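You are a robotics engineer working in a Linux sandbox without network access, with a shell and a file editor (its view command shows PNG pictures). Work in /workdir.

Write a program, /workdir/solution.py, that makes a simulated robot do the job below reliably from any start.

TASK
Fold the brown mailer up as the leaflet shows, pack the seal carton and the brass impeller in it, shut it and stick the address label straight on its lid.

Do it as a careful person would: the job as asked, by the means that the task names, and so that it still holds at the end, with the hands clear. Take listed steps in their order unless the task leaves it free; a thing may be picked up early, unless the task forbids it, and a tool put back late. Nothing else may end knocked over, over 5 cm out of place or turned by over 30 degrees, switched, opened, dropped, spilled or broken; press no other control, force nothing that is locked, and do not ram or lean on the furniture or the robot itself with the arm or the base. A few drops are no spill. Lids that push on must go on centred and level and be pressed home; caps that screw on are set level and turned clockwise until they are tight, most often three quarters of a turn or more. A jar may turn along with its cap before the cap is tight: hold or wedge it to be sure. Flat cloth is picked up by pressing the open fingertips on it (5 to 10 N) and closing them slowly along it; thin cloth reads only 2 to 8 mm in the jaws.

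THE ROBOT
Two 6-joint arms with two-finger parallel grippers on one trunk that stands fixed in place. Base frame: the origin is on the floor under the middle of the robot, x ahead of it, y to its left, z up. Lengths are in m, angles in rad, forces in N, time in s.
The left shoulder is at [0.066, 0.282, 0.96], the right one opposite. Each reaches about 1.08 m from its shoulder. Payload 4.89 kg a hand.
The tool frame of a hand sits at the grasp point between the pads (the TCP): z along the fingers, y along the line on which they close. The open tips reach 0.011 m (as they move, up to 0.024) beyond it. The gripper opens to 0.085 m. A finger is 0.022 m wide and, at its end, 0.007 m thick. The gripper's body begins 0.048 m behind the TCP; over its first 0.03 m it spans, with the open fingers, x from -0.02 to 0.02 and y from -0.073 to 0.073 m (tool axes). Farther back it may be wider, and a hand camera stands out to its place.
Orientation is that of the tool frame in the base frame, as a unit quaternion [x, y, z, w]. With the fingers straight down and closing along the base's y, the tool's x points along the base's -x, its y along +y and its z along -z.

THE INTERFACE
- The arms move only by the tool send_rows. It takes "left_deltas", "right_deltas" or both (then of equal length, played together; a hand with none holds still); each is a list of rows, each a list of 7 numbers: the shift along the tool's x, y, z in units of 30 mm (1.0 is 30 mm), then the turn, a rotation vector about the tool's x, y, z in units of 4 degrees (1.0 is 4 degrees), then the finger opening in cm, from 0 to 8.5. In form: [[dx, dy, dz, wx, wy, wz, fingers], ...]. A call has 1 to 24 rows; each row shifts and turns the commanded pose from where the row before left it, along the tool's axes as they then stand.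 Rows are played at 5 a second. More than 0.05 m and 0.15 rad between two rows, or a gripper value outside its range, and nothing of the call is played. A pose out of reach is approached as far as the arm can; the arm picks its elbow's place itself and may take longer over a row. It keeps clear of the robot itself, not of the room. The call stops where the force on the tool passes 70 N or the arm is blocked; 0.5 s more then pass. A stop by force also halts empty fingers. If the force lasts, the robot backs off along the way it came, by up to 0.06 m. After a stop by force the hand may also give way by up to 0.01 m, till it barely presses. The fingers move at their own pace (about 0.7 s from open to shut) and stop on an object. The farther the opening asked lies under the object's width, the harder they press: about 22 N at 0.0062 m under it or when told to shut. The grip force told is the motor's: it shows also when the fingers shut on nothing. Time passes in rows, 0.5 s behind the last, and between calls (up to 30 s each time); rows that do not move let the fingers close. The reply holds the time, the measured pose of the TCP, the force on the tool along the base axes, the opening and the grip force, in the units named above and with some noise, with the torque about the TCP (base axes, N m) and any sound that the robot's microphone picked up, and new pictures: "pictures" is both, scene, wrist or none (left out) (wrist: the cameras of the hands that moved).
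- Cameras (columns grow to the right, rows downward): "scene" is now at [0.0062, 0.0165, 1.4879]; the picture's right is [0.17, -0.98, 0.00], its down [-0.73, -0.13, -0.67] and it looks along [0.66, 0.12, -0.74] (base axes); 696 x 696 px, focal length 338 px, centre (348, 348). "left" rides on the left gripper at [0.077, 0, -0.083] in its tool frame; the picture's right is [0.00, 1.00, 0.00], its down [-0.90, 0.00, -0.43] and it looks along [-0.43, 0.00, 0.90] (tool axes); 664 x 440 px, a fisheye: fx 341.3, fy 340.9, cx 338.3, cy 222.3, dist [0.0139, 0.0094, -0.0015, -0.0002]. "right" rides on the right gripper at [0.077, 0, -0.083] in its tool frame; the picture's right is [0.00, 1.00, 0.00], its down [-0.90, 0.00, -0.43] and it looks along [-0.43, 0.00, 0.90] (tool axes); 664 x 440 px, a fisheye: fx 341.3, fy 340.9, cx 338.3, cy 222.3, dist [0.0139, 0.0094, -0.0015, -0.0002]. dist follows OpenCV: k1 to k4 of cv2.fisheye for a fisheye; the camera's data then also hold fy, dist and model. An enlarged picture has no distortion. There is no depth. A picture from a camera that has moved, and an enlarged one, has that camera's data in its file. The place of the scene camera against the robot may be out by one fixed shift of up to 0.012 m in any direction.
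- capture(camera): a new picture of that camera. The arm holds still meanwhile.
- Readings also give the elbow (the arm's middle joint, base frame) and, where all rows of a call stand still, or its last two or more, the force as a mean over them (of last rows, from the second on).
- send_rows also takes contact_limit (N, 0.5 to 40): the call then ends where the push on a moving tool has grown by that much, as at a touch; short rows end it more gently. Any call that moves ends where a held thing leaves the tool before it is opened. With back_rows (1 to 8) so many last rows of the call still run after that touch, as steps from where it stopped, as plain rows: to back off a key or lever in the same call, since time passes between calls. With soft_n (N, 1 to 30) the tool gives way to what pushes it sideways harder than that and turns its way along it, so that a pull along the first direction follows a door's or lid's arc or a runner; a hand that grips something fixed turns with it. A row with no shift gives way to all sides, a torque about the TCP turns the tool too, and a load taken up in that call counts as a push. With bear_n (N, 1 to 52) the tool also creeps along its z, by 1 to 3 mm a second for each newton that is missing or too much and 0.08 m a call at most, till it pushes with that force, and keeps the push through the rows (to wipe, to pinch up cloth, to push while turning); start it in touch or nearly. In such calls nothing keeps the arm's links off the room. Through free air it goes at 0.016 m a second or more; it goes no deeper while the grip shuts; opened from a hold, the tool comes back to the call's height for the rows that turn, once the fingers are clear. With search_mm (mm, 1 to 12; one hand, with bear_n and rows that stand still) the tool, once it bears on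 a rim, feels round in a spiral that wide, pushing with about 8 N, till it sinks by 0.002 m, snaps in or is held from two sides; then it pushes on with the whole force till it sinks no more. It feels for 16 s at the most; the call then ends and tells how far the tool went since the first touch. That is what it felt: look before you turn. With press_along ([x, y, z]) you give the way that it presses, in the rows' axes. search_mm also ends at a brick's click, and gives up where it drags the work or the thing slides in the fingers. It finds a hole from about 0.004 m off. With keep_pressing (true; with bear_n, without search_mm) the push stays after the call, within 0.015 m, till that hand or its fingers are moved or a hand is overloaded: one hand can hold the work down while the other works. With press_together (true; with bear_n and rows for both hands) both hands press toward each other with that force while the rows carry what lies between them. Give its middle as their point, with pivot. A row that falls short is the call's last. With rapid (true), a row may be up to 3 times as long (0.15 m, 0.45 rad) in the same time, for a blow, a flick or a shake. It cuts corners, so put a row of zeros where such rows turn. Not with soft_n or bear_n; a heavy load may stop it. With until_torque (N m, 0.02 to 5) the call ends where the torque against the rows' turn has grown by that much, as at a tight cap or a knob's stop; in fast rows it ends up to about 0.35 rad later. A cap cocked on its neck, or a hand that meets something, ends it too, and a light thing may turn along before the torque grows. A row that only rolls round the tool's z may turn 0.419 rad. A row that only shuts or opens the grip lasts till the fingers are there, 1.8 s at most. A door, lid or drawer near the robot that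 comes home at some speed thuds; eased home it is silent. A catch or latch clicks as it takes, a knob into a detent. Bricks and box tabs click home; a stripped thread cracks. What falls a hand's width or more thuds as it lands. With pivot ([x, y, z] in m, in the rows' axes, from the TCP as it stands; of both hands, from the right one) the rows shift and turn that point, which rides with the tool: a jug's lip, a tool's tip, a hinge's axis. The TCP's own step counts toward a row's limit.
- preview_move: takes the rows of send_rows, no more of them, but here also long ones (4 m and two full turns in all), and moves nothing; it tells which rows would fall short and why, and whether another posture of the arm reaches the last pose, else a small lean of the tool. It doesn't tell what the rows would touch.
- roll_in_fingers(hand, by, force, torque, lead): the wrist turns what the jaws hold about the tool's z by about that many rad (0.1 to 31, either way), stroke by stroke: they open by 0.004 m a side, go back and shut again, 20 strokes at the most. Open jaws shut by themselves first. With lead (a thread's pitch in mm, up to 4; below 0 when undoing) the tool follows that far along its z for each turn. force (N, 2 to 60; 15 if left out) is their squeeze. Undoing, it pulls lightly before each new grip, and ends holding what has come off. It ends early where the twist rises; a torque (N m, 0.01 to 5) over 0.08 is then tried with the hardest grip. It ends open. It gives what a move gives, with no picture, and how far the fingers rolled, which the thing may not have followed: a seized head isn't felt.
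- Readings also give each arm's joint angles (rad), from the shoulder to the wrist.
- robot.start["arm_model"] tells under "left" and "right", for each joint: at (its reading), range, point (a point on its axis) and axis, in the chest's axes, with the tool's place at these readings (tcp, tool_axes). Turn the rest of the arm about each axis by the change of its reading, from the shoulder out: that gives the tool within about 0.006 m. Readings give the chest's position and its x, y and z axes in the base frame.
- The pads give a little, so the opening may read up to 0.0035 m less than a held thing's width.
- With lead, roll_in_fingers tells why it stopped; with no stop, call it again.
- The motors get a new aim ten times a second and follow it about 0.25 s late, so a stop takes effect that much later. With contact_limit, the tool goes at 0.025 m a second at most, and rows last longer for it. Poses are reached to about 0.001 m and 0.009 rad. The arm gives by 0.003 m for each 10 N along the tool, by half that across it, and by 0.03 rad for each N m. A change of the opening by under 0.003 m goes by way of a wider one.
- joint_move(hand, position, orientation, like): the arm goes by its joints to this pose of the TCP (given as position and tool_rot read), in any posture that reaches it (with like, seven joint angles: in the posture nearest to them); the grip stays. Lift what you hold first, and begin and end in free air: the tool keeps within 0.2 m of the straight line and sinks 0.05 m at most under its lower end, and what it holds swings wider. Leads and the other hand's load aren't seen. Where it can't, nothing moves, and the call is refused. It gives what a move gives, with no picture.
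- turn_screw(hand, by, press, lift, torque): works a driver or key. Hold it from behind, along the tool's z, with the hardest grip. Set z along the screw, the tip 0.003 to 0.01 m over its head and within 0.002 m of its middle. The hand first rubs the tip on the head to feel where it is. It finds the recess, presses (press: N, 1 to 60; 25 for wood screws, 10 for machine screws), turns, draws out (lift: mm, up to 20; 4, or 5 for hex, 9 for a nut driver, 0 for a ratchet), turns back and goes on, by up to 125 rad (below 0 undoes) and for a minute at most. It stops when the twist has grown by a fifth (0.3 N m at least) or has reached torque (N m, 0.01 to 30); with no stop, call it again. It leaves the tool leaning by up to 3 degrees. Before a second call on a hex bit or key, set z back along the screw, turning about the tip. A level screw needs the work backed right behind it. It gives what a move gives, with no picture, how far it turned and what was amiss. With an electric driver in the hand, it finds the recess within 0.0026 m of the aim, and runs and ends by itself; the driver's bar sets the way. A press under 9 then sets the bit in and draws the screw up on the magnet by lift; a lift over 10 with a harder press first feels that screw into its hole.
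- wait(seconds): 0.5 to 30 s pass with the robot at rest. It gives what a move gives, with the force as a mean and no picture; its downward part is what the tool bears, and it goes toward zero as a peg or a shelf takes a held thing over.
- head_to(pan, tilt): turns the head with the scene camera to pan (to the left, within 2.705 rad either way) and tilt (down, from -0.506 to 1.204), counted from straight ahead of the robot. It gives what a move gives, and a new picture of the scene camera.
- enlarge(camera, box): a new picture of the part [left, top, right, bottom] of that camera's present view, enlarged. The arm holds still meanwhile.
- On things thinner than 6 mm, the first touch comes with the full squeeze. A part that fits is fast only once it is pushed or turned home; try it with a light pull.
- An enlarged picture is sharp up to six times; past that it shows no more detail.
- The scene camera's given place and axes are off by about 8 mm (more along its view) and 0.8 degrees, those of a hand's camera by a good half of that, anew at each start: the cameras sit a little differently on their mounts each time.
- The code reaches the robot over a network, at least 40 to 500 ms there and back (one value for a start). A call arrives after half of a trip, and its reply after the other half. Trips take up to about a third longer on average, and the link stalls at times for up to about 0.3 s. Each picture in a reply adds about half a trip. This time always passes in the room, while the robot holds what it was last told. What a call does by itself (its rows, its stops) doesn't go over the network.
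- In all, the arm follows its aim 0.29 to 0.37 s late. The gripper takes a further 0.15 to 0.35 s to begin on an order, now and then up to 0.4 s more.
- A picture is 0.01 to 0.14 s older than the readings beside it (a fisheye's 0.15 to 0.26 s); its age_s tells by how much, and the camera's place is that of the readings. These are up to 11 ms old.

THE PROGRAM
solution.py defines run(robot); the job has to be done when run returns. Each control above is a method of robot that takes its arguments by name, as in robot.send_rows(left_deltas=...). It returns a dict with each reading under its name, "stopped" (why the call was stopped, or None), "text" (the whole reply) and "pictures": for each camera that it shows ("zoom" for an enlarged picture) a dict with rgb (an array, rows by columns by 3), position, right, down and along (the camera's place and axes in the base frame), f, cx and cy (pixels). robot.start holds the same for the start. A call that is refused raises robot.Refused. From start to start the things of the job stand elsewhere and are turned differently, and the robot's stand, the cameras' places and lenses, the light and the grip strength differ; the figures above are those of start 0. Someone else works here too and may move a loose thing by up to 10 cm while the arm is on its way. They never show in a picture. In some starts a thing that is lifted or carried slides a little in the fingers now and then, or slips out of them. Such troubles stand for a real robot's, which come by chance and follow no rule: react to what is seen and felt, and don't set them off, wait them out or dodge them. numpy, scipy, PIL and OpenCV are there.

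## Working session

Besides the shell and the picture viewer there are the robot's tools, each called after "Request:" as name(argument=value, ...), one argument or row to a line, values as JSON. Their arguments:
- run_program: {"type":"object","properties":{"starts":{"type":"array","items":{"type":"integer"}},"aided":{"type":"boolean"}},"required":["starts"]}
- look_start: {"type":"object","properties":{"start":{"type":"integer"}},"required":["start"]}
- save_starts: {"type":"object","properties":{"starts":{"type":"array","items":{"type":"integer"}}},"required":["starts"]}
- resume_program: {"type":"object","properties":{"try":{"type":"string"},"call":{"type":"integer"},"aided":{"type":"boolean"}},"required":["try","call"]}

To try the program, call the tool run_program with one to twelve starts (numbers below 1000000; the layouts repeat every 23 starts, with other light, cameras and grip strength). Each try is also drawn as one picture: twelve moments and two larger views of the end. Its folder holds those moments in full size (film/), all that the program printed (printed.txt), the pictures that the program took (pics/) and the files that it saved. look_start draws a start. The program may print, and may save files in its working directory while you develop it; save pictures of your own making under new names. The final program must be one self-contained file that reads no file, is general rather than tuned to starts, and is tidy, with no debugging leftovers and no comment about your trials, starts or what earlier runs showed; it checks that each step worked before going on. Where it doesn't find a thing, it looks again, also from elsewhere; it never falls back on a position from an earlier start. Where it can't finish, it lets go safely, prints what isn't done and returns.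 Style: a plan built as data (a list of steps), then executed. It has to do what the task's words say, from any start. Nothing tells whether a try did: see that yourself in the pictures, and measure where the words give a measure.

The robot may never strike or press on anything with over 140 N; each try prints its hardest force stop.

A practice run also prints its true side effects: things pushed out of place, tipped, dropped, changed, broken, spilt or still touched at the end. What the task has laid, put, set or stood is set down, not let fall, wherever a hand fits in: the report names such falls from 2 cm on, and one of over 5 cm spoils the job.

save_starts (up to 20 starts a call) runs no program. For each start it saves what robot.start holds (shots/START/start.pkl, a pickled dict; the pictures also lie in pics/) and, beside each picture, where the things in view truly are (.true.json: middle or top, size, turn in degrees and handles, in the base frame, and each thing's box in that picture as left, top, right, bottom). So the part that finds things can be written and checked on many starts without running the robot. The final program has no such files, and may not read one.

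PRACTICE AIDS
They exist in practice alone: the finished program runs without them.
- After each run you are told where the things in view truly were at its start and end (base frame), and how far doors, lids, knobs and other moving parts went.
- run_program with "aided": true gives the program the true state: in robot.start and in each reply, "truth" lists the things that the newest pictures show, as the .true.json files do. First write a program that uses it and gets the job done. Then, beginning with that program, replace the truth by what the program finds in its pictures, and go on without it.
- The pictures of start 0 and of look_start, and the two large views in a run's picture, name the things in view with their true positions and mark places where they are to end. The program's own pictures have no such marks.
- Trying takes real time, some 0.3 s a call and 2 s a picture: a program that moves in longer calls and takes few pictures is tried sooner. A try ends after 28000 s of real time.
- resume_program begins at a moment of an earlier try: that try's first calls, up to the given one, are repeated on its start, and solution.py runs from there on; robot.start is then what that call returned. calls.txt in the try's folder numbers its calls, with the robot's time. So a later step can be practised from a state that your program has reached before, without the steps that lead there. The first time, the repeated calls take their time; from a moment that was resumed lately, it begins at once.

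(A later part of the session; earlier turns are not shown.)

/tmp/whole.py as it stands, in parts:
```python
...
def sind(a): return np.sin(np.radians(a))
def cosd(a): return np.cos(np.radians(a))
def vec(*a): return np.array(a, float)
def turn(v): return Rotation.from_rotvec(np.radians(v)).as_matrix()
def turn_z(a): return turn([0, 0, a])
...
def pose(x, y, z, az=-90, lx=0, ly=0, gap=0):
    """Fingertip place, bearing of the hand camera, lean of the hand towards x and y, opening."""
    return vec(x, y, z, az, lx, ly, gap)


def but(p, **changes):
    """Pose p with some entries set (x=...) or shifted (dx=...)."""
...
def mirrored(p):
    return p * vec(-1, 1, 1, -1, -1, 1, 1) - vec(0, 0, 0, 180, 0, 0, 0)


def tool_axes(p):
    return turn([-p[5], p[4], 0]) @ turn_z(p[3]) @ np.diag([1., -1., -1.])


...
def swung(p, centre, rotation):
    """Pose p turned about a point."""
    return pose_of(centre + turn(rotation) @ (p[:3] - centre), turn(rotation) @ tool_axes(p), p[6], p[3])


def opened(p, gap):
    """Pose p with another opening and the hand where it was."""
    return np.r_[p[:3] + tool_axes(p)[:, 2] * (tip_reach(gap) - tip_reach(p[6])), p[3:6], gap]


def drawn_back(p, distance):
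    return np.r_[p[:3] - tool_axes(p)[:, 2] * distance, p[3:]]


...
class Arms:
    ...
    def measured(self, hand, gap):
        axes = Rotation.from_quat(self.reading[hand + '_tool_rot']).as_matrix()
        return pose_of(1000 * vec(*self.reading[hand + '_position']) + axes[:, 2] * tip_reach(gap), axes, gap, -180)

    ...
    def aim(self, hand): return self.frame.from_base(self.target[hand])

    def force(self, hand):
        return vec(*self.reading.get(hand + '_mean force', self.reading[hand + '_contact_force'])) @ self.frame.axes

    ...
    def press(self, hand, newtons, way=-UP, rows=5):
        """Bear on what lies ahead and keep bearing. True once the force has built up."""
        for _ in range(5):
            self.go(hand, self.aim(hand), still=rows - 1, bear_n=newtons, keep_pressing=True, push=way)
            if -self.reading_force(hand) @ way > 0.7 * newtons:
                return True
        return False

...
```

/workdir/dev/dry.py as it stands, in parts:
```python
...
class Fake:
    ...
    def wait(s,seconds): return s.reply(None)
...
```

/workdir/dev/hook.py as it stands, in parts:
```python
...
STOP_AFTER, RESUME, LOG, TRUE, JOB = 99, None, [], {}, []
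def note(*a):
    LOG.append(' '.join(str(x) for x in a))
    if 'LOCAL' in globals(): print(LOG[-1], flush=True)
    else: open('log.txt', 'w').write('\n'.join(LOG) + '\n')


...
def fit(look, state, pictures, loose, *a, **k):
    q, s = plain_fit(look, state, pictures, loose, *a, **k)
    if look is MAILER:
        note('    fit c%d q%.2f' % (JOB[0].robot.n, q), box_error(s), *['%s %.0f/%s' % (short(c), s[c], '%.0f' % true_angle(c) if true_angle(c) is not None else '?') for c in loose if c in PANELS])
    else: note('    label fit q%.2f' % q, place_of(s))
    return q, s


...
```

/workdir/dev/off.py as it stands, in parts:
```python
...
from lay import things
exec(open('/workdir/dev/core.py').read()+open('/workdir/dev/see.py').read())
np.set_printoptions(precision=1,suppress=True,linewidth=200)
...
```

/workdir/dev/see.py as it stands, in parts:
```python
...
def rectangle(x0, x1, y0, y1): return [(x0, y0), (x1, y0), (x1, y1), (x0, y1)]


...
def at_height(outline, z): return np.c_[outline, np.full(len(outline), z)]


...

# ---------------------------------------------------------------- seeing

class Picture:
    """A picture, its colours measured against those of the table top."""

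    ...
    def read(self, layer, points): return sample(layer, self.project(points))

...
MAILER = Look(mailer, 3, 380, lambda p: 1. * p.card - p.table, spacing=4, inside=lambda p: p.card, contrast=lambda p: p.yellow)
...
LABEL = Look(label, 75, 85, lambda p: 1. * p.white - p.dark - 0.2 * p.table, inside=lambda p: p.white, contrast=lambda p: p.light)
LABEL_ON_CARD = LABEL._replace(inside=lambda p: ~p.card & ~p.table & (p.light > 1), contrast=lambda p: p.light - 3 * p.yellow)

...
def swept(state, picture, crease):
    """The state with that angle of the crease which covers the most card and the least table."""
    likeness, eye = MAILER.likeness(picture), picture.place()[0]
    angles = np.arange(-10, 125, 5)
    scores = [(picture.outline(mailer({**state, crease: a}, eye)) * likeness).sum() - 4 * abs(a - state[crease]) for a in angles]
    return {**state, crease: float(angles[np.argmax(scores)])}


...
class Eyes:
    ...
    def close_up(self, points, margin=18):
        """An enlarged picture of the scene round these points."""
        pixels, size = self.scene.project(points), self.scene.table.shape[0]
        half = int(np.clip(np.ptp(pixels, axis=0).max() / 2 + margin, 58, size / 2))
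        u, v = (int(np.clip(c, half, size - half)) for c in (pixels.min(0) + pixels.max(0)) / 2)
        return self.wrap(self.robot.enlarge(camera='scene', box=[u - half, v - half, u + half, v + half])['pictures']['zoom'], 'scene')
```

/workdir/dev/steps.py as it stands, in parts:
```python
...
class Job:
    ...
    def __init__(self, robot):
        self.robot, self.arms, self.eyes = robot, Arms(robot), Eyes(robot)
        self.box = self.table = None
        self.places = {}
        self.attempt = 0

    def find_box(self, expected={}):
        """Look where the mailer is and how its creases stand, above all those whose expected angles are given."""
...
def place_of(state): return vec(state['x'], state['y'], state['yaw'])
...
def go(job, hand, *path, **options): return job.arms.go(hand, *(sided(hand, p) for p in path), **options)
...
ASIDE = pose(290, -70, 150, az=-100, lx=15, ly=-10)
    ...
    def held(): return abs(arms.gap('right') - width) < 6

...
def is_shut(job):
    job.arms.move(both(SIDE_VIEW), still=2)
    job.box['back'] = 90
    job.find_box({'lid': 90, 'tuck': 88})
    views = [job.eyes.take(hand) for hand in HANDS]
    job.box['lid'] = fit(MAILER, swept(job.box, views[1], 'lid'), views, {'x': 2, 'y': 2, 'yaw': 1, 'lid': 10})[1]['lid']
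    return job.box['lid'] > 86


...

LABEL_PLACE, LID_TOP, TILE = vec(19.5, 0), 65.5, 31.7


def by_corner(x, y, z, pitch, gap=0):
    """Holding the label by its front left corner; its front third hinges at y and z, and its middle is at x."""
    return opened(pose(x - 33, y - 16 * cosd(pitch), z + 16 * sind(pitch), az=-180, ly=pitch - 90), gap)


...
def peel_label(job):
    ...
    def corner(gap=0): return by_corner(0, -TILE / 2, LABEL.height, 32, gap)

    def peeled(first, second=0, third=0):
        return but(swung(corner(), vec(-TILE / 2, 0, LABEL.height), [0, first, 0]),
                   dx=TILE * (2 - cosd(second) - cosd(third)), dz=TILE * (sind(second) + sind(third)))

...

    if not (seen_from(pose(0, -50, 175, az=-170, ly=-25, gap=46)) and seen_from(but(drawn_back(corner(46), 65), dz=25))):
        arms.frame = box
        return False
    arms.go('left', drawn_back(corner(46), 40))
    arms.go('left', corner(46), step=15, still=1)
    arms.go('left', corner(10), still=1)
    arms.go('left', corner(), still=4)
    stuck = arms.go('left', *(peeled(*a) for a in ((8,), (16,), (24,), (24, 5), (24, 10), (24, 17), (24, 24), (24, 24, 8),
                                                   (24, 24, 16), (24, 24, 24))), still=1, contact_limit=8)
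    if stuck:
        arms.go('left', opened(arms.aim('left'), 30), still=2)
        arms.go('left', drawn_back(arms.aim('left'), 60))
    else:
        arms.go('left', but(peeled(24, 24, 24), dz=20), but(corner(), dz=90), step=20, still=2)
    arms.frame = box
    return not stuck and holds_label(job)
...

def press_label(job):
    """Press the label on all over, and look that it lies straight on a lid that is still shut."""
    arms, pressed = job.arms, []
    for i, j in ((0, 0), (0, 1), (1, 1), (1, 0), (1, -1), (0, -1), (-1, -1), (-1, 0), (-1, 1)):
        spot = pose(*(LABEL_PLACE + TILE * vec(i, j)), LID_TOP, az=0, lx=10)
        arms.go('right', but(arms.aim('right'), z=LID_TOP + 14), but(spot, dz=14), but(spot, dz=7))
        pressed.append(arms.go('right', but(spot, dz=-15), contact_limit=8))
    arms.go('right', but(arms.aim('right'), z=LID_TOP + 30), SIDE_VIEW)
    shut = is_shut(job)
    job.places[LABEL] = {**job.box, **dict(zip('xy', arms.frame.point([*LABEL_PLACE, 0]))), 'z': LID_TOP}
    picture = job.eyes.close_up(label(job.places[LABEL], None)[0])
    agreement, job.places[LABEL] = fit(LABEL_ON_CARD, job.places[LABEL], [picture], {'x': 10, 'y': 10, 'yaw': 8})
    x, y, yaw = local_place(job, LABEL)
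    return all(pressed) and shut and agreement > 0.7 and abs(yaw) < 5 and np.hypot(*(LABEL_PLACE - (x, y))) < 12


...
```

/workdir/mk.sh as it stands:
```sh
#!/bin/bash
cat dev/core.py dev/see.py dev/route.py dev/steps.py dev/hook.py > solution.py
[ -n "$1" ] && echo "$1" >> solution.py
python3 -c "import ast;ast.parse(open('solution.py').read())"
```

```bash
cd /workdir; sed -n '/^def peel_test/,$p' dev/f4.py | head -70; ls -d runs/03[7-9]* runs/04[0-3]*; for d in runs/04[0-3]*/printed.txt; do echo "== $d"; cut -c1-150 $d | head -16; done | head -130
```

```text
def peel_test(b, hand):
    hand = 'left'; t = [t for t in b.robot.start['truth'] if 'address' in t['name']][0]; b.frame = Frame(1000 * t['centre'][0], 1000 * t['centre'][1], t['yaw'] + 90)
    s = 1 if t['centre'][0] < 0.82 else -1
    g = lambda pitch, gap=0, dy=0, dz=0: by_tab(s * 33, -15.8 + dy, 75 + dz, pitch, gap)
    def rep(n): print(n, 't%.0f' % b.reading['time_s'], 'F', b.force(hand), 'M', 10 * vec(*b.reading['left_moment']) @ b.frame.axes, 'g%.1f' % b.gap(hand), lab(b))
    b.go(hand, but(drawn_back(g(32, 46), 70), dz=30), drawn_back(g(32, 46), 40)); b.go(hand, g(32, 46), step=15, still=1)
    b.go(hand, g(32, 10), still=1); b.go(hand, g(32), still=4); rep('shut %d' % s)
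    def peeled(a1, a2=0, a3=0):
        p = swung(g(32), vec(s * 15.8, 0, 75), [0, -s * a1, 0])
        return but(p, dx=-s * 31.7 * (2 - cosd(a2) - cosd(a3)), dz=31.7 * (sind(a2) + sind(a3)))
    for a in ((10,), (20,), (20, 4), (20, 8), (20, 14), (20, 20), (20, 20, 4), (20, 20, 8), (20, 20, 14), (20, 20, 20)):
        b.go(hand, peeled(*a), swing=4, still=3); rep(str(a))
    b.go(hand, but(peeled(20, 20, 20), dz=10), still=3); rep('up 10')
    b.go(hand, but(peeled(20, 20, 20), dz=60), still=3); rep('up 60'); wrist_view(b, 'up')
    b.go(hand, but(g(32), dz=80), still=3); rep('level'); wrist_view(b, 'level'); b.snap('level', p=(0, 0, 130), w=45)
def run(robot):
    b = Dev(robot); peel_test(b, 0)
runs/037_start0
runs/037_start12
runs/037_start7
runs/037_start9
runs/038_start0
runs/038_start12
runs/038_start7
runs/038_start9
runs/039_start0
runs/039_start4
runs/039_start7
runs/039_start8
runs/039_start9
runs/040_start0
runs/040_start9
runs/041_start0
runs/041_start12
runs/041_start4
runs/041_start7
runs/041_start8
runs/041_start9
runs/042_start0
runs/042_start4
runs/043_start8
runs/043_start9
== runs/040_start0/printed.txt
mode lift
[-0.007, 0.543, 0.0, 1.997, 0.949, -1.806, 1.574]
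shut t10 [  0.6 -28.6  75.7] F [ 0.3  0.1 -0.1] g0.2 a[ 0.  0. 75.]/0 l[-1. 35. 37.]/0
up 1.5 t12 [  0.8 -28.6  76. ] F [ 1.3  0.1 -2.8] g0.2 a[ 0.  0. 75.]/0 l[-1. 35. 37.]/0
up 3.0 t13 [  1.1 -28.9  76.1] F [ 4.5  3.7 -7.6] g0.2 a[ 0.  0. 76.]/0 l[-1. 35. 37.]/0
up 5.0 t15 [  0.8 -29.2  76.3] F [ 3.4  3.8 -9.3] g0.2 a[-1. -1. 76.]/0 l[-1. 35. 37.]/0
up 8.0 t16 [  0.  -29.3  77.8] F [  1.4   3.1 -12. ] g1.5 a[-1. -1. 77.]/0 l[-1. 34. 37.]/0
wait t25 [ -0.3 -28.7  80.5] F [  0.1   2.4 -12.6] g2.4 a[-2.  0. 79.]/1 l[-1. 35. 39.]/1
up 15 t27 [ -0.3 -22.5  86.9] F [ -0.1   0.3 -11.1] g0.7 a[-1.  7. 84.]/5 l[-1. 38. 43.]/5
up 30 t30 [ -0.5 -14.1 102.5] F [ -0.2   4.2 -14.9] g3.9 a[-2. 14. 94.]/12 l[-1. 41. 49.]/12
== runs/040_start9/printed.txt
mode draw
[-0.38, 0.518, 0.0, 2.044, 0.969, -0.929, 1.557]
shut t9 [ -0.8 -28.5  75.6] F [-0.3 -0.5  2. ] g0.1 a[ 0.  0. 75.]/0 l[-0. 35. 37.]/0
out 1.5 t11 [ -0.9 -28.5  75.7] F [-1.6  2.8  0.9] g0.1 a[ 0.  0. 75.]/0 l[-0. 35. 37.]/0
out 3.0 t13 [ -1.  -28.8  75.9] F [-3.1 13.6 -0.1] g0.1 a[ 0.  0. 75.]/0 l[-0. 35. 37.]/0
out 5.0 t14 [ -0.9 -30.2  75.7] F [-3.9 13.9  0.3] g0.1 a[ 0. -1. 75.]/0 l[ 0. 34. 37.]/0
out 8.0 t16 [ -0.1 -33.6  76. ] F [-2.5 14.5 -0.5] g0.1 a[ 0. -4. 75.]/0 l[-1. 32. 37.]/0
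wait t21 [ -0.5 -34.9  75.5] F [-3.4 12.7 -0.1] g0.1 a[ 0. -4. 75.]/0 l[-1. 32. 37.]/0
down 3 t23 [ -1.  -35.   75.3] F [-3.9  6.9  5. ] g0.1 a[ 0. -4. 75.]/0 l[-1. 32. 37.]/0
down 6 t24 [ -1.2 -35.3  74.8] F [-4.1  8.2  9.3] g0.8 a[ 0. -4. 75.]/0 l[-1. 31. 37.]/0
up 0 t26 [ -1.  -35.4  75.7] F [-5.6 10.6  0.2] g0.5 a[ 0. -4. 75.]/0 l[-1. 31. 37.]/0
up 4 t28 [  0.1 -37.1  76.4] F [-3.   6.8 -6.5] g0.5 a[ 2. -6. 76.]/0 l[-1. 30. 37.]/0
up 8 t30 [  0.4 -37.2  78.7] F [ -2.3   3.6 -10.4] g1.9 a[ 2. -6. 77.]/0 l[-1. 30. 37.]/0
== runs/041_start0/printed.txt
zero 17:2.7,0.4,0.0 [ -0.6 -16.1  90.9]
30:4.3,0.2,-2.1 42:5.8,0.2,-2.4 probe 46:-0.3,-0.2,0.3 a[-3. -0. 93.]/6 l[-1. 35. 37.]/0
FREE without load
== runs/041_start12/printed.txt
zero 20:0.0,0.3,0.4 [ -0.8 -15.9  91.1]
32:0.1,0.1,-0.0 45:2.4,-0.0,-0.2 probe 49:4.2,1.1,-3.4 a[ 0.  0. 91.]/0 l[-1. 36. 37.]/0
load 53:0.3,-0.3,-3.1 [  0.4 -15.5  94.9]
57:-0.1,-0.2,0.0 FREE
[  0.4 -15.5  94.9] a[-0.  1. 93.]/6 l[-1. 36. 37.]/0
== runs/041_start4/printed.txt
zero 18:-0.0,-0.5,-0.1 [  1.  -16.   90.5]
31:-0.7,-0.8,0.0 44:-1.6,-0.7,0.1 probe 47:0.4,-0.2,-5.5 a[ 0.  0. 91.]/0 l[-0. 35. 37.]/0
load 51:-0.2,-0.1,-8.3 [  0.6 -16.   90.8]
54:-0.3,-0.4,-8.5 58:0.3,-0.5,-8.3 61:0.2,-0.8,-8.3 65:-0.5,-0.9,-7.8 69:0.5,-0.9,-7.3 72:0.1,-0.8,-6.2 76:-0.2,-0.8,-5.3 80:-0.1,-0.8,-4.5 83:0.2,-0.
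[  0.8 -16.   93.9] a[ 0.  0. 92.]/3 l[-0. 35. 37.]/0
== runs/041_start7/printed.txt
zero 20:0.1,-2.2,-1.9 [ -0.8 -16.   92.2]
33:0.8,-3.1,-2.7 46:1.1,-3.3,-2.3 probe 50:0.1,-0.4,-5.8 a[ 0.  0. 91.]/0 l[-0. 35. 37.]/0
load 54:0.8,-0.2,-9.3 [ -0.7 -16.2  92.2]
58:0.8,-0.6,-9.4 62:0.8,-0.7,-9.6 66:0.7,-0.6,-9.1 69:0.2,-0.9,-9.0 73:0.6,-1.0,-8.7 77:1.0,-1.3,-7.7 81:-0.5,-1.0,-6.4 85:-0.7,-1.4,-5.8 89:-0.3,-1.3
[ -0.6 -15.4  95.5] a[ 1.  0. 92.]/3 l[-0. 35. 37.]/0
== runs/041_start8/printed.txt
zero 18:0.4,-0.7,-0.5 [  0.4 -16.6  92.1]
30:-0.3,-0.7,-0.1 43:0.4,-1.7,0.0 probe 46:0.3,-1.5,-3.5 a[ 0. -1. 91.]/0 l[ 0. 35. 37.]/0
load 50:1.0,-1.1,-8.8 [  0.6 -16.6  92.2]
53:1.7,-1.2,-9.0 57:1.7,-1.3,-9.0 61:1.7,-1.2,-8.6 64:2.1,-1.4,-8.1 68:2.6,-1.2,-7.8 71:2.3,-1.3,-7.3 75:1.3,-1.2,-6.9 78:0.3,-0.7,-6.1 82:0.9,-0.6,-5
== runs/041_start9/printed.txt
zero 18:1.3,-2.2,-1.9 [  0.2 -15.7  91.3]
31:2.2,-2.5,-2.4 43:2.1,-2.4,-1.9 probe 47:-1.6,2.9,-4.8 a[-1.  1. 91.]/0 l[-0. 35. 37.]/0
load 50:0.7,-1.4,-8.5 [ -0.3 -14.9  91.8]
54:0.5,-1.0,-8.4 57:0.8,-0.9,-7.8 61:1.1,-0.7,-7.3 64:1.5,-0.8,-6.8 68:1.6,-0.6,-6.4 72:1.4,-0.8,-5.9 75:1.4,-0.7,-5.7 79:1.6,-0.7,-5.7 82:1.6,-0.6,-5
== runs/042_start0/printed.txt
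shut -1 t15 F [-0.2  0.3  0.3] M [0.3 0.  0.1] g0.4 a[ 0.  2. 83.]/0 l[-1. 35. 37.]/0 C[ -0.   0. -17.]/0
roll 2 t17 F [2.  0.  0.1] M [ 0.1 -0.1 -0.6] g0.4 a[ 0.  2. 84.]/1 l[-1. 35. 37.]/0 C[ -0.   0. -17.]/0
roll 4 t19 F [ 2.   0.4 -0.2] M [-0.  -0.5 -0.1] g0.4 a[ 0.  2. 84.]/0 l[-1. 35. 37.]/0 C[ -0.   0. -17.]/0
roll 7 t20 F [ 1.2  0.3 -0.1] M [ 0.2 -0.3  0.4] g0.4 a[ 0.  2. 85.]/0 l[-1. 35. 37.]/0 C[ -0.   0. -17.]/0
roll 10 t22 F [ 3.7 -0.1  0. ] M [ 0.4 -0.6 -0.3] g0.4 a[ 0.  2. 86.]/1 l[-1. 35. 37.]/0 C[ -0.   0. -17.]/0
roll 15 t24 F [ 2.5 -0.1 -0.1] M [-0.2 -0.7 -0.3] g0.4 a[ 1.  3. 87.]/1 l[-1. 35. 37.]/0 C[ -0.   0. -17.]/0
roll 22 t26 F [ 0.3 -3.1  0. ] M [-0.7 -0.6  0. ] g0.4 a[ 2.  3. 89.]/2 l[-1. 35. 37.]/0 C[ -0.   0. -17.]/0
roll 30 t28 F [ 0.7 -0.9  0.1] M [0.  0.1 0.4] g0.4 a[ 2.  4. 91.]/2 l[-1. 35. 37.]/0 C[ -0.   0. -17.]/0
roll 45 t31 F [ 2.7 -0.8 -0.2] M [ 1.4 -1.1  0.1] g0.4 a[ 5.  3. 93.]/2 l[-1. 35. 37.]/0 C[ -0.   0. -17.]/0
roll 60 t34 F [ 1.9 -2.6  0.1] M [ 0.2 -0.4  0.7] g0.4 a[ 8.  2. 94.]/4 l[-1. 35. 37.]/0 C[ -0.   0. -17.]/0
C[ -0.   0. -17.]/0 C[ -0.   0. -17.]/0 C[ -0.   0. -17.]/0 C[ -0.   0. -17.]/0 
== runs/042_start4/printed.txt
shut 1 t18 F [-0.   1.5  2. ] M [ 1.3  0.5 -0.1] g0.3 a[-1.  2. 83.]/0 l[-0. 35. 37.]/0 C[ -0.  -0. -17.]/0
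roll 2 t20 F [1.1 1.2 2.8] M [ 1.3  0.4 -0.2] g0.3 a[-1.  2. 84.]/0 l[-0. 35. 37.]/0 C[ -0.  -0. -17.]/0
roll 4 t21 F [2.1 1.9 3.3] M [ 1.6  0.4 -0.4] g0.3 a[-1.  2. 84.]/0 l[-0. 35. 37.]/0 C[ -0.  -0. -17.]/0
roll 7 t23 F [ 2.7 -0.6  3.6] M [ 1.2 -0.1 -0.1] g0.3 a[-1.  3. 85.]/0 l[-0. 35. 37.]/0 C[ -0.  -0. -17.]/0
roll 10 t25 F [ 1.1 -0.6  3.7] M [ 1.2  0.3 -0.1] g0.3 a[-1.  3. 86.]/0 l[-0. 35. 37.]/0 C[ -0.  -0. -17.]/0
roll 15 t27 F [ 2.2 -0.2  3.5] M [ 0.8 -0.5 -0.7] g0.3 a[-1.  3. 87.]/0 l[-0. 35. 37.]/0 C[ -0.  -0. -17.]/0
roll 22 t30 F [ 0.9 -0.2  3.2] M [ 0.9 -0.  -0.5] g0.3 a[-2.  3. 89.]/0 l[-0. 35. 37.]/0 C[ -0.  -0. -17.]/0
roll 30 t32 F [ 2.3 -1.1  2.2] M [-0.1 -0.9  0. ] g0.3 a[-3.  3. 90.]/0 l[-0. 35. 37.]/0 C[ -0.  -0. -17.]/0
roll 45 t34 F [ 0.7 -1.5  4.6] M [ 1.2 -0.1 -1. ] g0.3 a[-6.  4. 92.]/0 l[-0. 35. 37.]/0 C[ -0.  -0. -17.]/0
roll 60 t37 F [ 1.4 -0.9  3.4] M [ 0.8 -0.8 -0.2] g0.3 a[-9.  3. 93.]/0 l[-0. 35. 37.]/0 C[ -0.  -0. -17.]/0
C[ -0.  -0. -17.]/0 C[ -0.  -0. -17.]/0 C[ -0.  -0. -17.]/0 C[ -0.  -0. -17.]/0 
== runs/043_start8/printed.txt
shut 1 t10 F [-0.4  0.3  0.5] M [ 0.5  0.4 -0.3] g0.4 a[-0.  2. 83.]/0 l[ 0. 35. 37.]/0
(10,) t12 F [-2.  -1.6  1. ] M [ 0.1  0.5 -0.2] g0.4 a[-0.  2. 86.]/0 l[ 0. 35. 37.]/0
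(20,) t14 F [-1.7  0.1  1.5] M [1.2 0.7 0. ] g0.4 a[-2.  3. 88.]/0 l[ 0. 35. 37.]/0
(20, 4) t15 F [-0.  -2.3  0.2] M [-0.7  0.   0.1] g0.4 a[-2.  3. 89.]/3 l[ 0. 35. 37.]/0
(20, 8) t17 F [ 0.4 -3.4  0.2] M [-1.2 -0.3  0.2] g0.4 a[-2.  3. 90.]/8 l[ 0. 35. 37.]/0
(20, 14) t18 F [ 0.3 -3.7 -0.2] M [-0.7 -0.3 -0.1] g0.4 a[-2.  3. 92.]/13 l[ 0. 35. 37.]/0
(20, 20) t20 F [ 0.1 -0.4 -0.1] M [0.2 0.4 0.3] g0.4 a[-2.  4. 94.]/12 l[ 0. 35. 37.]/0
(20, 20, 4) t21 F [ 0.  -0.2 -0.3] M [ 0.1 -0.3  0.1] g0.4 a[-2.  4. 95.]/13 l[ 0. 35. 37.]/0
(20, 20, 8) t23 F [-0.1 -0.1 -0.1] M [0.1 0.2 0.2] g0.4 a[-2.  4. 96.]/15 l[ 0. 35. 37.]/0
(20, 20, 14) t24 F [-0.4  0.   0.1] M [-0.1 -0.1  0.2] g0.4 a[-3.  3. 97.]/17 l[ 0. 35. 37.]/0
(20, 20, 20) t26 F [0.  0.1 0.3] M [-0.1 -0.   0. ] g0.4 a[-3.  3. 99.]/20 l[ 0. 35. 37.]/0
up 10 t27 F [-0.   0.1 -0.1] M [-0.   0.2  0. ] g0.4 a[ -2.   3. 104.]/28 l[ 0. 35. 37.]/0
up 60 t29 F [-0.2  0.4 -0.1] M [-0.2  0.1 -0.2] g0.4 a[  3. -10. 134.]/53 l[ 0. 35. 37.]/0
level t31 F [-0.3 -0.   0.1] M [-0.1 -0.1  0.1] g0.4 a[  0. -10. 140.]/47 l[ 0. 35. 37.]/0
  c18 t31 #3 level @[401.  53.   1.] -7/0
== runs/043_start9/printed.txt
shut -1 t10 F [0.2 0.4 0.9] M [ 0.8 -0.4 -0.3] g0.3 a[ 1.  0. 83.]/0 l[-0. 36. 37.]/0
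(10,) t12 F [-0.3  1.9 -0.6] M [-0.   0.4  0.4] g0.3 a[ 2.  1. 86.]/0 l[-0. 36. 37.]/0
(20,) t14 F [-2.3  1.8  0.1] M [0.5 0.7 0.6] g0.3 a[ 4.  1. 89.]/2 l[-0. 36. 37.]/0
(20, 4) t15 F [-0.9  0.3  0.3] M [-0.5  0.2 -0.1] g0.3 a[ 4.  1. 89.]/2 l[-0. 36. 37.]/0
(20, 8) t17 F [ 0.2  0.  -0.1] M [ 0.5 -0.1 -0.2] g0.3 a[ 4.  1. 90.]/7 l[-0. 36. 37.]/0
(20, 14) t18 F [-0.3  0.1  0.2] M [ 0.2 -0.  -0.1] g0.3 a[ 5.  1. 92.]/9 l[-0. 36. 37.]/0
(20, 20) t20 F [0.  0.1 0. ] M [0.1 0.  0.1] g0.3 a[ 5.  1. 94.]/12 l[-0. 36. 37.]/0
(20, 20, 4) t22 F [-0.2  0.2 -0.1] M [ 0.1 -0.2 -0.4] g0.3 a[ 5.  1. 95.]/13 l[-0. 36. 37.]/0
(20, 20, 8) t23 F [-0.1  0.1 -0.1] M [-0.1 -0.1 -0.1] g0.3 a[ 5.  1. 96.]/15 l[-0. 36. 37.]/0
(20, 20, 14) t25 F [-0.3  0.1 -0.1] M [ 0.   0.  -0.3] g0.3 a[ 5.  2. 98.]/18 l[-0. 36. 37.]/0
(20, 20, 20) t26 F [-0.   0.  -0.1] M [-0.1 -0.  -0.1] g0.3 a[ 5.  0. 99.]/20 l[-0. 36. 37.]/0
up 10 t28 F [ 0.1 -0.1 -0.1] M [-0.3  0.  -0.1] g0.3 a[  4.   0. 104.]/27 l[-0. 36. 37.]/0
up 60 t30 F [ 0.2 -0.1  0.1] M [-0.  -0.2  0.3] g0.3 a[ -3.  -8. 135.]/53 l[-0. 36. 37.]/0
level t32 F [ 0.   0.1 -0.3] M [ 0.  -0.1 -0.3] g0.3 a[ -1.  -9. 140.]/47 l[-0. 36. 37.]/0
  c18 t32 #3 level @[308. -51.   1.] 4/0
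```

```bash
cd /workdir; python3 - <<'E'
s=open('/workdir/dev/see.py').read()
s=s.replace('''

# ---------------------------------------------------------------- seeing
''','''

def held_label(state, eye):
    """The label as it hangs in the fingers: its middle lies beside and beyond their tips, and it may be askew or swung."""
    flat = at_height(rectangle(-47.5, 47.5, -47.5, 47.5), 0) @ turn_z(state['askew']).T + (state['beside'], state['beyond'], 0)
    return [state['hand'][:3] + flat @ (tool_axes(state['hand']) @ turn([90, 0, 0]) @ turn([0, 180, 0]) @ turn([state['swing'], 0, 0])).T]


# ---------------------------------------------------------------- seeing
''')
s=s.replace('''LABEL_ON_CARD = ''','''HELD_LABEL = LABEL._replace(shape=held_label, inside=lambda p: p.pale, contrast=lambda p: p.pale * 1.)
LABEL_ON_CARD = ''')
open('/workdir/dev/see.py','w').write(s)
s=open('/workdir/dev/steps.py').read()
old=s[s.index("    stuck = arms.go('left', *(peeled"):s.index("def press_label")]
new='''    for angles in ((10,), (20,), (24,), (24, 4), (24, 8), (24, 14), (24, 22), (24, 24, 5), (24, 24, 12), (24, 24, 24)):
        if not ease(arms, 'left', peeled(*angles)):
            arms.go('left', opened(arms.aim('left'), 30), still=2)
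            arms.go('left', drawn_back(arms.aim('left'), 60))
            arms.frame = box
            return False
    arms.go('left', but(peeled(24, 24, 24), dz=20), but(corner(), dz=120), step=20)
    arms.frame = box
    return see_held_label(job)


def ease(arms, hand, goal):
    """Go to a pose against glue, giving it time to yield. True if the hand got there."""
    for _ in range(8):
        stopped = arms.go(hand, goal, swing=4, still=3, contact_limit=5)
        for _ in range(8):
            if np.linalg.norm(arms.force(hand)) > 5:
                arms.wait(2)
        if not stopped:
            return True
    return False


def see_held_label(job):
    """Let the label hang straight down and measure how it sits in the fingers."""
    job.arms.go('left', pose(-220, -10, 200, az=-180), still=4)
    state = {'hand': job.arms.measured('left', 0), 'beside': CORNER[0], 'beyond': CORNER[1] + TILE / 2, 'askew': 0, 'swing': 0}
    picture = job.eyes.close_up(held_label(state, None)[0], margin=50)
    agreement, job.held = fit(HELD_LABEL, state, [picture], {'beside': 6, 'beyond': 6, 'askew': 8, 'swing': 4}, reaches=(36, 20, 12, 7, 4, 4))
    return agreement > 0.6


def lay_label(job):
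    """Lower the label onto its far edge, lay it down, pin it with the other hand and let go."""
    def tilted(angle, gap=0):
        grip = by_corner(0, TILE * (1.5 - 2 * cosd(angle)), LID_TOP + 2 * TILE * sind(angle), 35, gap)
        grip = but(grip, dx=CORNER[0] - job.held['beside'], dy=CORNER[1] + TILE / 2 - job.held['beyond'])
        return but(swung(grip, np.zeros(3), [0, 0, -job.held['askew']]), dx=LABEL_PLACE[0], dy=LABEL_PLACE[1])

    arms, pin = job.arms, pose(LABEL_PLACE[0] + 28, LABEL_PLACE[1], LID_TOP, az=0, lx=35)
    job.find_box()
    arms.go('left', but(tilted(50), dx=-150, dz=70), but(tilted(50), dx=-60, dz=40), but(tilted(50), dz=25), still=2)
    arms.go('left', *map(tilted, (52, 45, 37, 30, 22, 15, 7, 0)), step=6, still=1)
    arms.go('right', but(pin, x=120, dz=40), but(pin, dz=30), but(pin, dz=13))
    pinned = arms.press('right', 8)
    for gap in (4, 8, 14):
        arms.go('left', tilted(0, gap), still=3)
    arms.go('left', drawn_back(tilted(0, 14), 45), step=5)
    arms.go('left', drawn_back(tilted(0, 14), 80), mirrored(ASIDE))
    arms.go('right', but(pin, dz=15))
    return pinned


'''
s=s.replace(old,new)
s=s.replace('''LABEL_PLACE, LID_TOP, TILE = vec(19.5, 0), 65.5, 31.7
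''','''LABEL_PLACE, LID_TOP, TILE, CORNER = vec(19.5, 0), 65.5, 31.7, vec(33, 16)
''').replace("pose(x - 33, y - 16 * cosd(pitch), z + 16 * sind(pitch), az=-180","pose(x - CORNER[0], y - CORNER[1] * cosd(pitch), z + CORNER[1] * sind(pitch), az=-180")
s=s.replace("self.box = self.table = None","self.box = self.table = self.held = None")
s=s.replace('''    job.box['lid'] = fit(MAILER, swept(job.box, views[1], 'lid'), views, {'x': 2, 'y': 2, 'yaw': 1, 'lid': 10})[1]['lid']
''','''    seen = fit(MAILER, swept({**job.box, 'lid': 90}, views[1], 'lid'), views, {'x': 2, 'y': 2, 'yaw': 1, 'lid': 10})[1]
    job.box['lid'] = min(seen['lid'], 90)
''')
open('/workdir/dev/steps.py','w').write(s)
s=open('/workdir/dev/hook.py').read()
s=s.replace("    else: note('    label fit q%.2f' % q, place_of(s))","""    elif look is HELD_LABEL: note('    held label q%.2f' % q, {k: round(s[k], 1) for k in loose})
    else:
        t = TRUE.get('address label'); note('    label fit q%.2f' % q, place_of(s), t and (t['centre'], t['yaw'], t['tilt'], t['foot_top_z']))""")
open('/workdir/dev/hook.py','w').write(s)
E
python3 - <<'E'
exec(open('/workdir/dev/off.py').read())
h=pose(0,0,200,az=-180); print(held_label(dict(hand=h,beside=33,beyond=32,askew=0,swing=0),None)[0]); print(held_label(dict(hand=h,beside=33,beyond=32,askew=10,swing=0),None)[0])
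h=pose(0,0,200,az=-180,ly=-89.9); print(held_label(dict(hand=h,beside=33,beyond=32,askew=10,swing=0),None)[0])
E
./mk.sh "
LID_TOP = 3.3
def is_shut(job): job.arms.move(both(SIDE_VIEW), still=2); return True
def aside(job): job.arms.frame = frame_of(job.box); job.arms.move(both(but(ASIDE, z=200))); return True
PLAN[1:21] = [Step('x', aside)]"
```

```text
[[-14.5  -0.  215.5]
 [ 80.5   0.  215.5]
 [ 80.5   0.  120.5]
 [-14.5   0.  120.5]]
[[ -5.5  -0.  223. ]
 [ 88.    0.  206.5]
 [ 71.5   0.  113. ]
 [-22.    0.  129.5]]
[[ -5.5 -23.  200. ]
 [ 88.   -6.5 200. ]
 [ 71.5  87.  199.8]
 [-22.   70.5 199.9]]
```

```bash
cd /workdir && ls && cat mk.sh && wc -l dev/core.py dev/see.py dev/route.py dev/steps.py dev/hook.py && tail -30 solution.py
```

```text
dev
mk.sh
pics
runs
shots
solution.py
start0
#!/bin/bash
cat dev/core.py dev/see.py dev/route.py dev/steps.py dev/hook.py > solution.py
[ -n "$1" ] && echo "$1" >> solution.py
python3 -c "import ast;ast.parse(open('solution.py').read())"
  198 dev/core.py
  281 dev/see.py
   98 dev/route.py
  722 dev/steps.py
  111 dev/hook.py
 1410 total
    def action(job, *a):
        if RESUME and i < RESUME[0]: return True
        if i > STOP_AFTER: raise SystemExit
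        if job.table:
            STATES.append(repr((i, job.robot.n, job.attempt, state_of(job))))
            if 'LOCAL' in globals(): LOCAL(i, job)
            else: open('states.txt', 'w').write('\n'.join(STATES) + '\n')
        ok = 'raised'
        try:
            ok = step.action(job, *a); return ok
        finally:
            A = {c: true_angle(c) for c in PANELS if c != 'floor' and true_angle(c) is not None}
            note('%d %s: %s c%d t%.0f' % (i, step.action.__name__, ok, job.robot.n, job.robot.t), *['%s=%.0f' % (short(c), v) for c, v in A.items() if abs(v) > 2 and not (i > 11 and abs(v - 90) < 3)])
            if not ok or ok == 'raised': BRIEF.append('%d:%s' % (i, step.action.__name__))
    return step._replace(action=action)
BRIEF = []
PLAN = [logged(i, s) for i, s in enumerate(PLAN)]


def run(robot):
    spy = Spy(robot); TRUE.update({t['name']: t for t in robot.start.get('truth') or []})
    try: plain_run(spy)
    except SystemExit: pass
    except Exception: note(traceback.format_exc()); print(traceback.format_exc()[-600:])
    print('repeats', *BRIEF)

LID_TOP = 3.3
def is_shut(job): job.arms.move(both(SIDE_VIEW), still=2); return True
def aside(job): job.arms.frame = frame_of(job.box); job.arms.move(both(but(ASIDE, z=200))); return True
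PLAN[1:21] = [Step('x', aside)]
```

```bash
cd /workdir && cat dev/core.py
```

```text
import contextlib
import re
from collections import namedtuple
import cv2
import numpy as np
from scipy.spatial.transform import Rotation

HANDS = ('left', 'right')
TABLE = 740.0
UP = np.array([0., 0., 1.])


class Failed(Exception):
    """A step did not have the effect it should have."""


def sind(a): return np.sin(np.radians(a))
def cosd(a): return np.cos(np.radians(a))
def vec(*a): return np.array(a, float)
def turn(v): return Rotation.from_rotvec(np.radians(v)).as_matrix()
def turn_z(a): return turn([0, 0, a])
def other(hand): return HANDS[hand == 'left']


def pose(x, y, z, az=-90, lx=0, ly=0, gap=0):
    """Fingertip place, bearing of the hand camera, lean of the hand towards x and y, opening."""
    return vec(x, y, z, az, lx, ly, gap)


def but(p, **changes):
    """Pose p with some entries set (x=...) or shifted (dx=...)."""
    p = p.copy()
    names = ('x', 'y', 'z', 'az', 'lx', 'ly', 'gap')
    for name, value in changes.items():
        if name in names:
            p[names.index(name)] = value
        else:
            p[names.index(name[1:])] += value
    return p


def mirrored(p):
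    return p * vec(-1, 1, 1, -1, -1, 1, 1) - vec(0, 0, 0, 180, 0, 0, 0)


def tool_axes(p):
    return turn([-p[5], p[4], 0]) @ turn_z(p[3]) @ np.diag([1., -1., -1.])


def tip_reach(gap):
    """How far the fingertips stand beyond the tool's centre point."""
    return np.sqrt(57.5 ** 2 - (np.clip(gap, 0, 85) / 2 - 5.5) ** 2) - 33.6


def tcp(p):
    axes = tool_axes(p)
    return p[:3] - axes[:, 2] * tip_reach(p[6]), axes


def pose_of(tip, axes, gap, bearing):
    """The pose with these tool axes, its camera's bearing counted near the given one."""
    top = -axes[:, 2]
    lean = top[:2] / max(np.hypot(*top[:2]), 1e-9) * np.degrees(np.arccos(np.clip(top[2], -1, 1)))
    camera = turn([-lean[1], lean[0], 0]).T @ axes[:, 0]
    return np.r_[tip, (np.degrees(np.arctan2(camera[1], camera[0])) - bearing + 180) % 360 - 180 + bearing, lean, gap]


def swung(p, centre, rotation):
    """Pose p turned about a point."""
    return pose_of(centre + turn(rotation) @ (p[:3] - centre), turn(rotation) @ tool_axes(p), p[6], p[3])


def opened(p, gap):
    """Pose p with another opening and the hand where it was."""
    return np.r_[p[:3] + tool_axes(p)[:, 2] * (tip_reach(gap) - tip_reach(p[6])), p[3:6], gap]


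def drawn_back(p, distance):
    return np.r_[p[:3] - tool_axes(p)[:, 2] * distance, p[3:]]


class Frame:
    """A frame on the table top: at yaw 0 its x points to the robot's right and its y away from it."""

    def __init__(self, x, y, yaw=0.0):
        self.origin, self.yaw, self.axes = vec(x, y, TABLE), yaw, turn_z(yaw - 90)

    def point(self, p): return np.asarray(p, float) @ self.axes.T + self.origin
    def local(self, p): return (np.asarray(p, float) - self.origin) @ self.axes

    def to_base(self, p):
        return np.r_[self.point(p[:3]), p[3] + self.yaw - 90, self.axes[:2, :2] @ p[4:6], p[6]]

    def from_base(self, p):
        return np.r_[self.local(p[:3]), p[3] - self.yaw + 90, p[4:6] @ self.axes[:2, :2], p[6]]


class Arms:
    """Moves the hands along poses given in self.frame."""

    def __init__(self, robot):
        self.robot, self.reading, self.frame = robot, robot.start, Frame(700, 0)
        self.target = {h: self.measured(h, self.gap(h) * (self.gap(h) > 2)) for h in HANDS}
        self.clicks, self.patience = 0, 6

    def gap(self, hand): return float(np.clip(1000 * self.reading[hand + '_finger_gap'], 0, 85))

    def measured(self, hand, gap):
        axes = Rotation.from_quat(self.reading[hand + '_tool_rot']).as_matrix()
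        return pose_of(1000 * vec(*self.reading[hand + '_position']) + axes[:, 2] * tip_reach(gap), axes, gap, -180)

    def at(self, hand): return self.frame.from_base(self.measured(hand, self.target[hand][6]))
    def aim(self, hand): return self.frame.from_base(self.target[hand])

    def force(self, hand):
        return vec(*self.reading.get(hand + '_mean force', self.reading[hand + '_contact_force'])) @ self.frame.axes

    def resync(self, hand, turned=False):
        n = 6 if turned else 3
        self.target[hand][:n] = self.measured(hand, self.target[hand][6])[:n]

    def send(self, **call):
        self.reading = self.robot.send_rows(**call)
        self.clicks += sum(line.count('click') for line in self.reading['text'].splitlines() if 'heard' in line)
        return self.reading

    def move(self, paths, step=45, swing=8.2, still=0, push=None, **options):
        """Play the hands' paths together, waypoint by waypoint. True if a force stopped them."""
        for h in paths:
            if np.linalg.norm(self.force(h)) < 3.5 and np.linalg.norm((self.at(h) - self.aim(h))[:3]) > 1.5:
                self.resync(h)
        count = max(map(len, paths.values()))
        ahead = [{h: self.frame.to_base(path[min(i, len(path) - 1)]) for h, path in paths.items()} for i in range(count)]
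        ahead = self.divided(ahead, step, swing) + ahead[-1:] * still
        stopped = None
        while ahead and not stopped:
            part, ahead = ahead[:24], ahead[24:]
            rows = {h + '_deltas': [self.row(a, b[h]) for a, b in zip([self.target[h]] + [p[h] for p in part], part)] for h in paths}
            if push is not None:
                way = tool_axes(self.target[next(iter(paths))]).T @ self.frame.axes @ push
                options['press_along'] = [float(x) for x in way / np.linalg.norm(way)]
            stopped = self.send(**rows, **options)['stopped']
            for h in paths:
                self.target[h] = part[-1][h].copy()
                if stopped or ('bear_n' in options and not ahead):
                    self.resync(h, turned=bool(stopped))
            if stopped and 'left the tool' in stopped:
                row = re.search(r'row (\d+)', stopped + self.reading['text'])
                rest = part[int(row.group(1)) - 1 if row else -1:] + ahead
                ahead, stopped = (self.divided(rest[:1], step, swing) + rest[1:]) * (self.patience > 0), None
                self.patience -= 1
            if stopped and 'as much as was asked' not in stopped:
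                raise Failed(stopped)
        self.patience = 6
        return bool(stopped)

    def divided(self, waypoints, step, swing):
        """The way through the waypoints in pieces that each fit into one row."""
        way = [{h: self.target[h] for h in waypoints[0]}]
        for end in waypoints:
            start, n = way[-1], 1
            while not all(self.fits(np.linspace(start[h], end[h], n + 1), step, swing) for h in end):
                n += 1
            way += [{h: opened(start[h] + (end[h] - start[h]) * i / n, end[h][6]) for h in end} for i in range(1, n + 1)]
        return way[1:]

    def fits(self, poses, step, swing):
        rows = np.array([self.row(a, b) for a, b in zip(poses, poses[1:])])
        return (np.linalg.norm(rows[:, :3], axis=1).max() * 30 <= step + 1e-3
                and np.linalg.norm(rows[:, 3:6], axis=1).max() * 4 <= swing + 1e-3)

    @staticmethod
    def row(a, b):
        (p, axes), (q, next_axes) = tcp(a), tcp(b)
        spin = Rotation.from_matrix(axes.T @ next_axes).as_rotvec(degrees=True)
        return [round(float(x), 6) for x in (*(axes.T @ (q - p) / 30), *(spin / 4), b[6] / 10)]

    def go(self, hand, *path, **options): return self.move({hand: path}, **options)

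    def wait(self, seconds): self.reading = self.robot.wait(seconds=seconds)

    def settle(self, hand, goal, tolerance=0.8):
        """Take out what is left of the error at the end of a move."""
        for _ in range(3):
            if np.abs(self.at(hand)[:3] - goal[:3]).max() < tolerance:
                return
            self.resync(hand)
            self.go(hand, goal, still=1)

    def press(self, hand, newtons, way=-UP, rows=5):
        """Bear on what lies ahead and keep bearing. True once the force has built up."""
        for _ in range(5):
            self.go(hand, self.aim(hand), still=rows - 1, bear_n=newtons, keep_pressing=True, push=way)
            if -self.reading_force(hand) @ way > 0.7 * newtons:
                return True
        return False

    def reading_force(self, hand): return vec(*self.reading[hand + '_contact_force']) @ self.frame.axes
```

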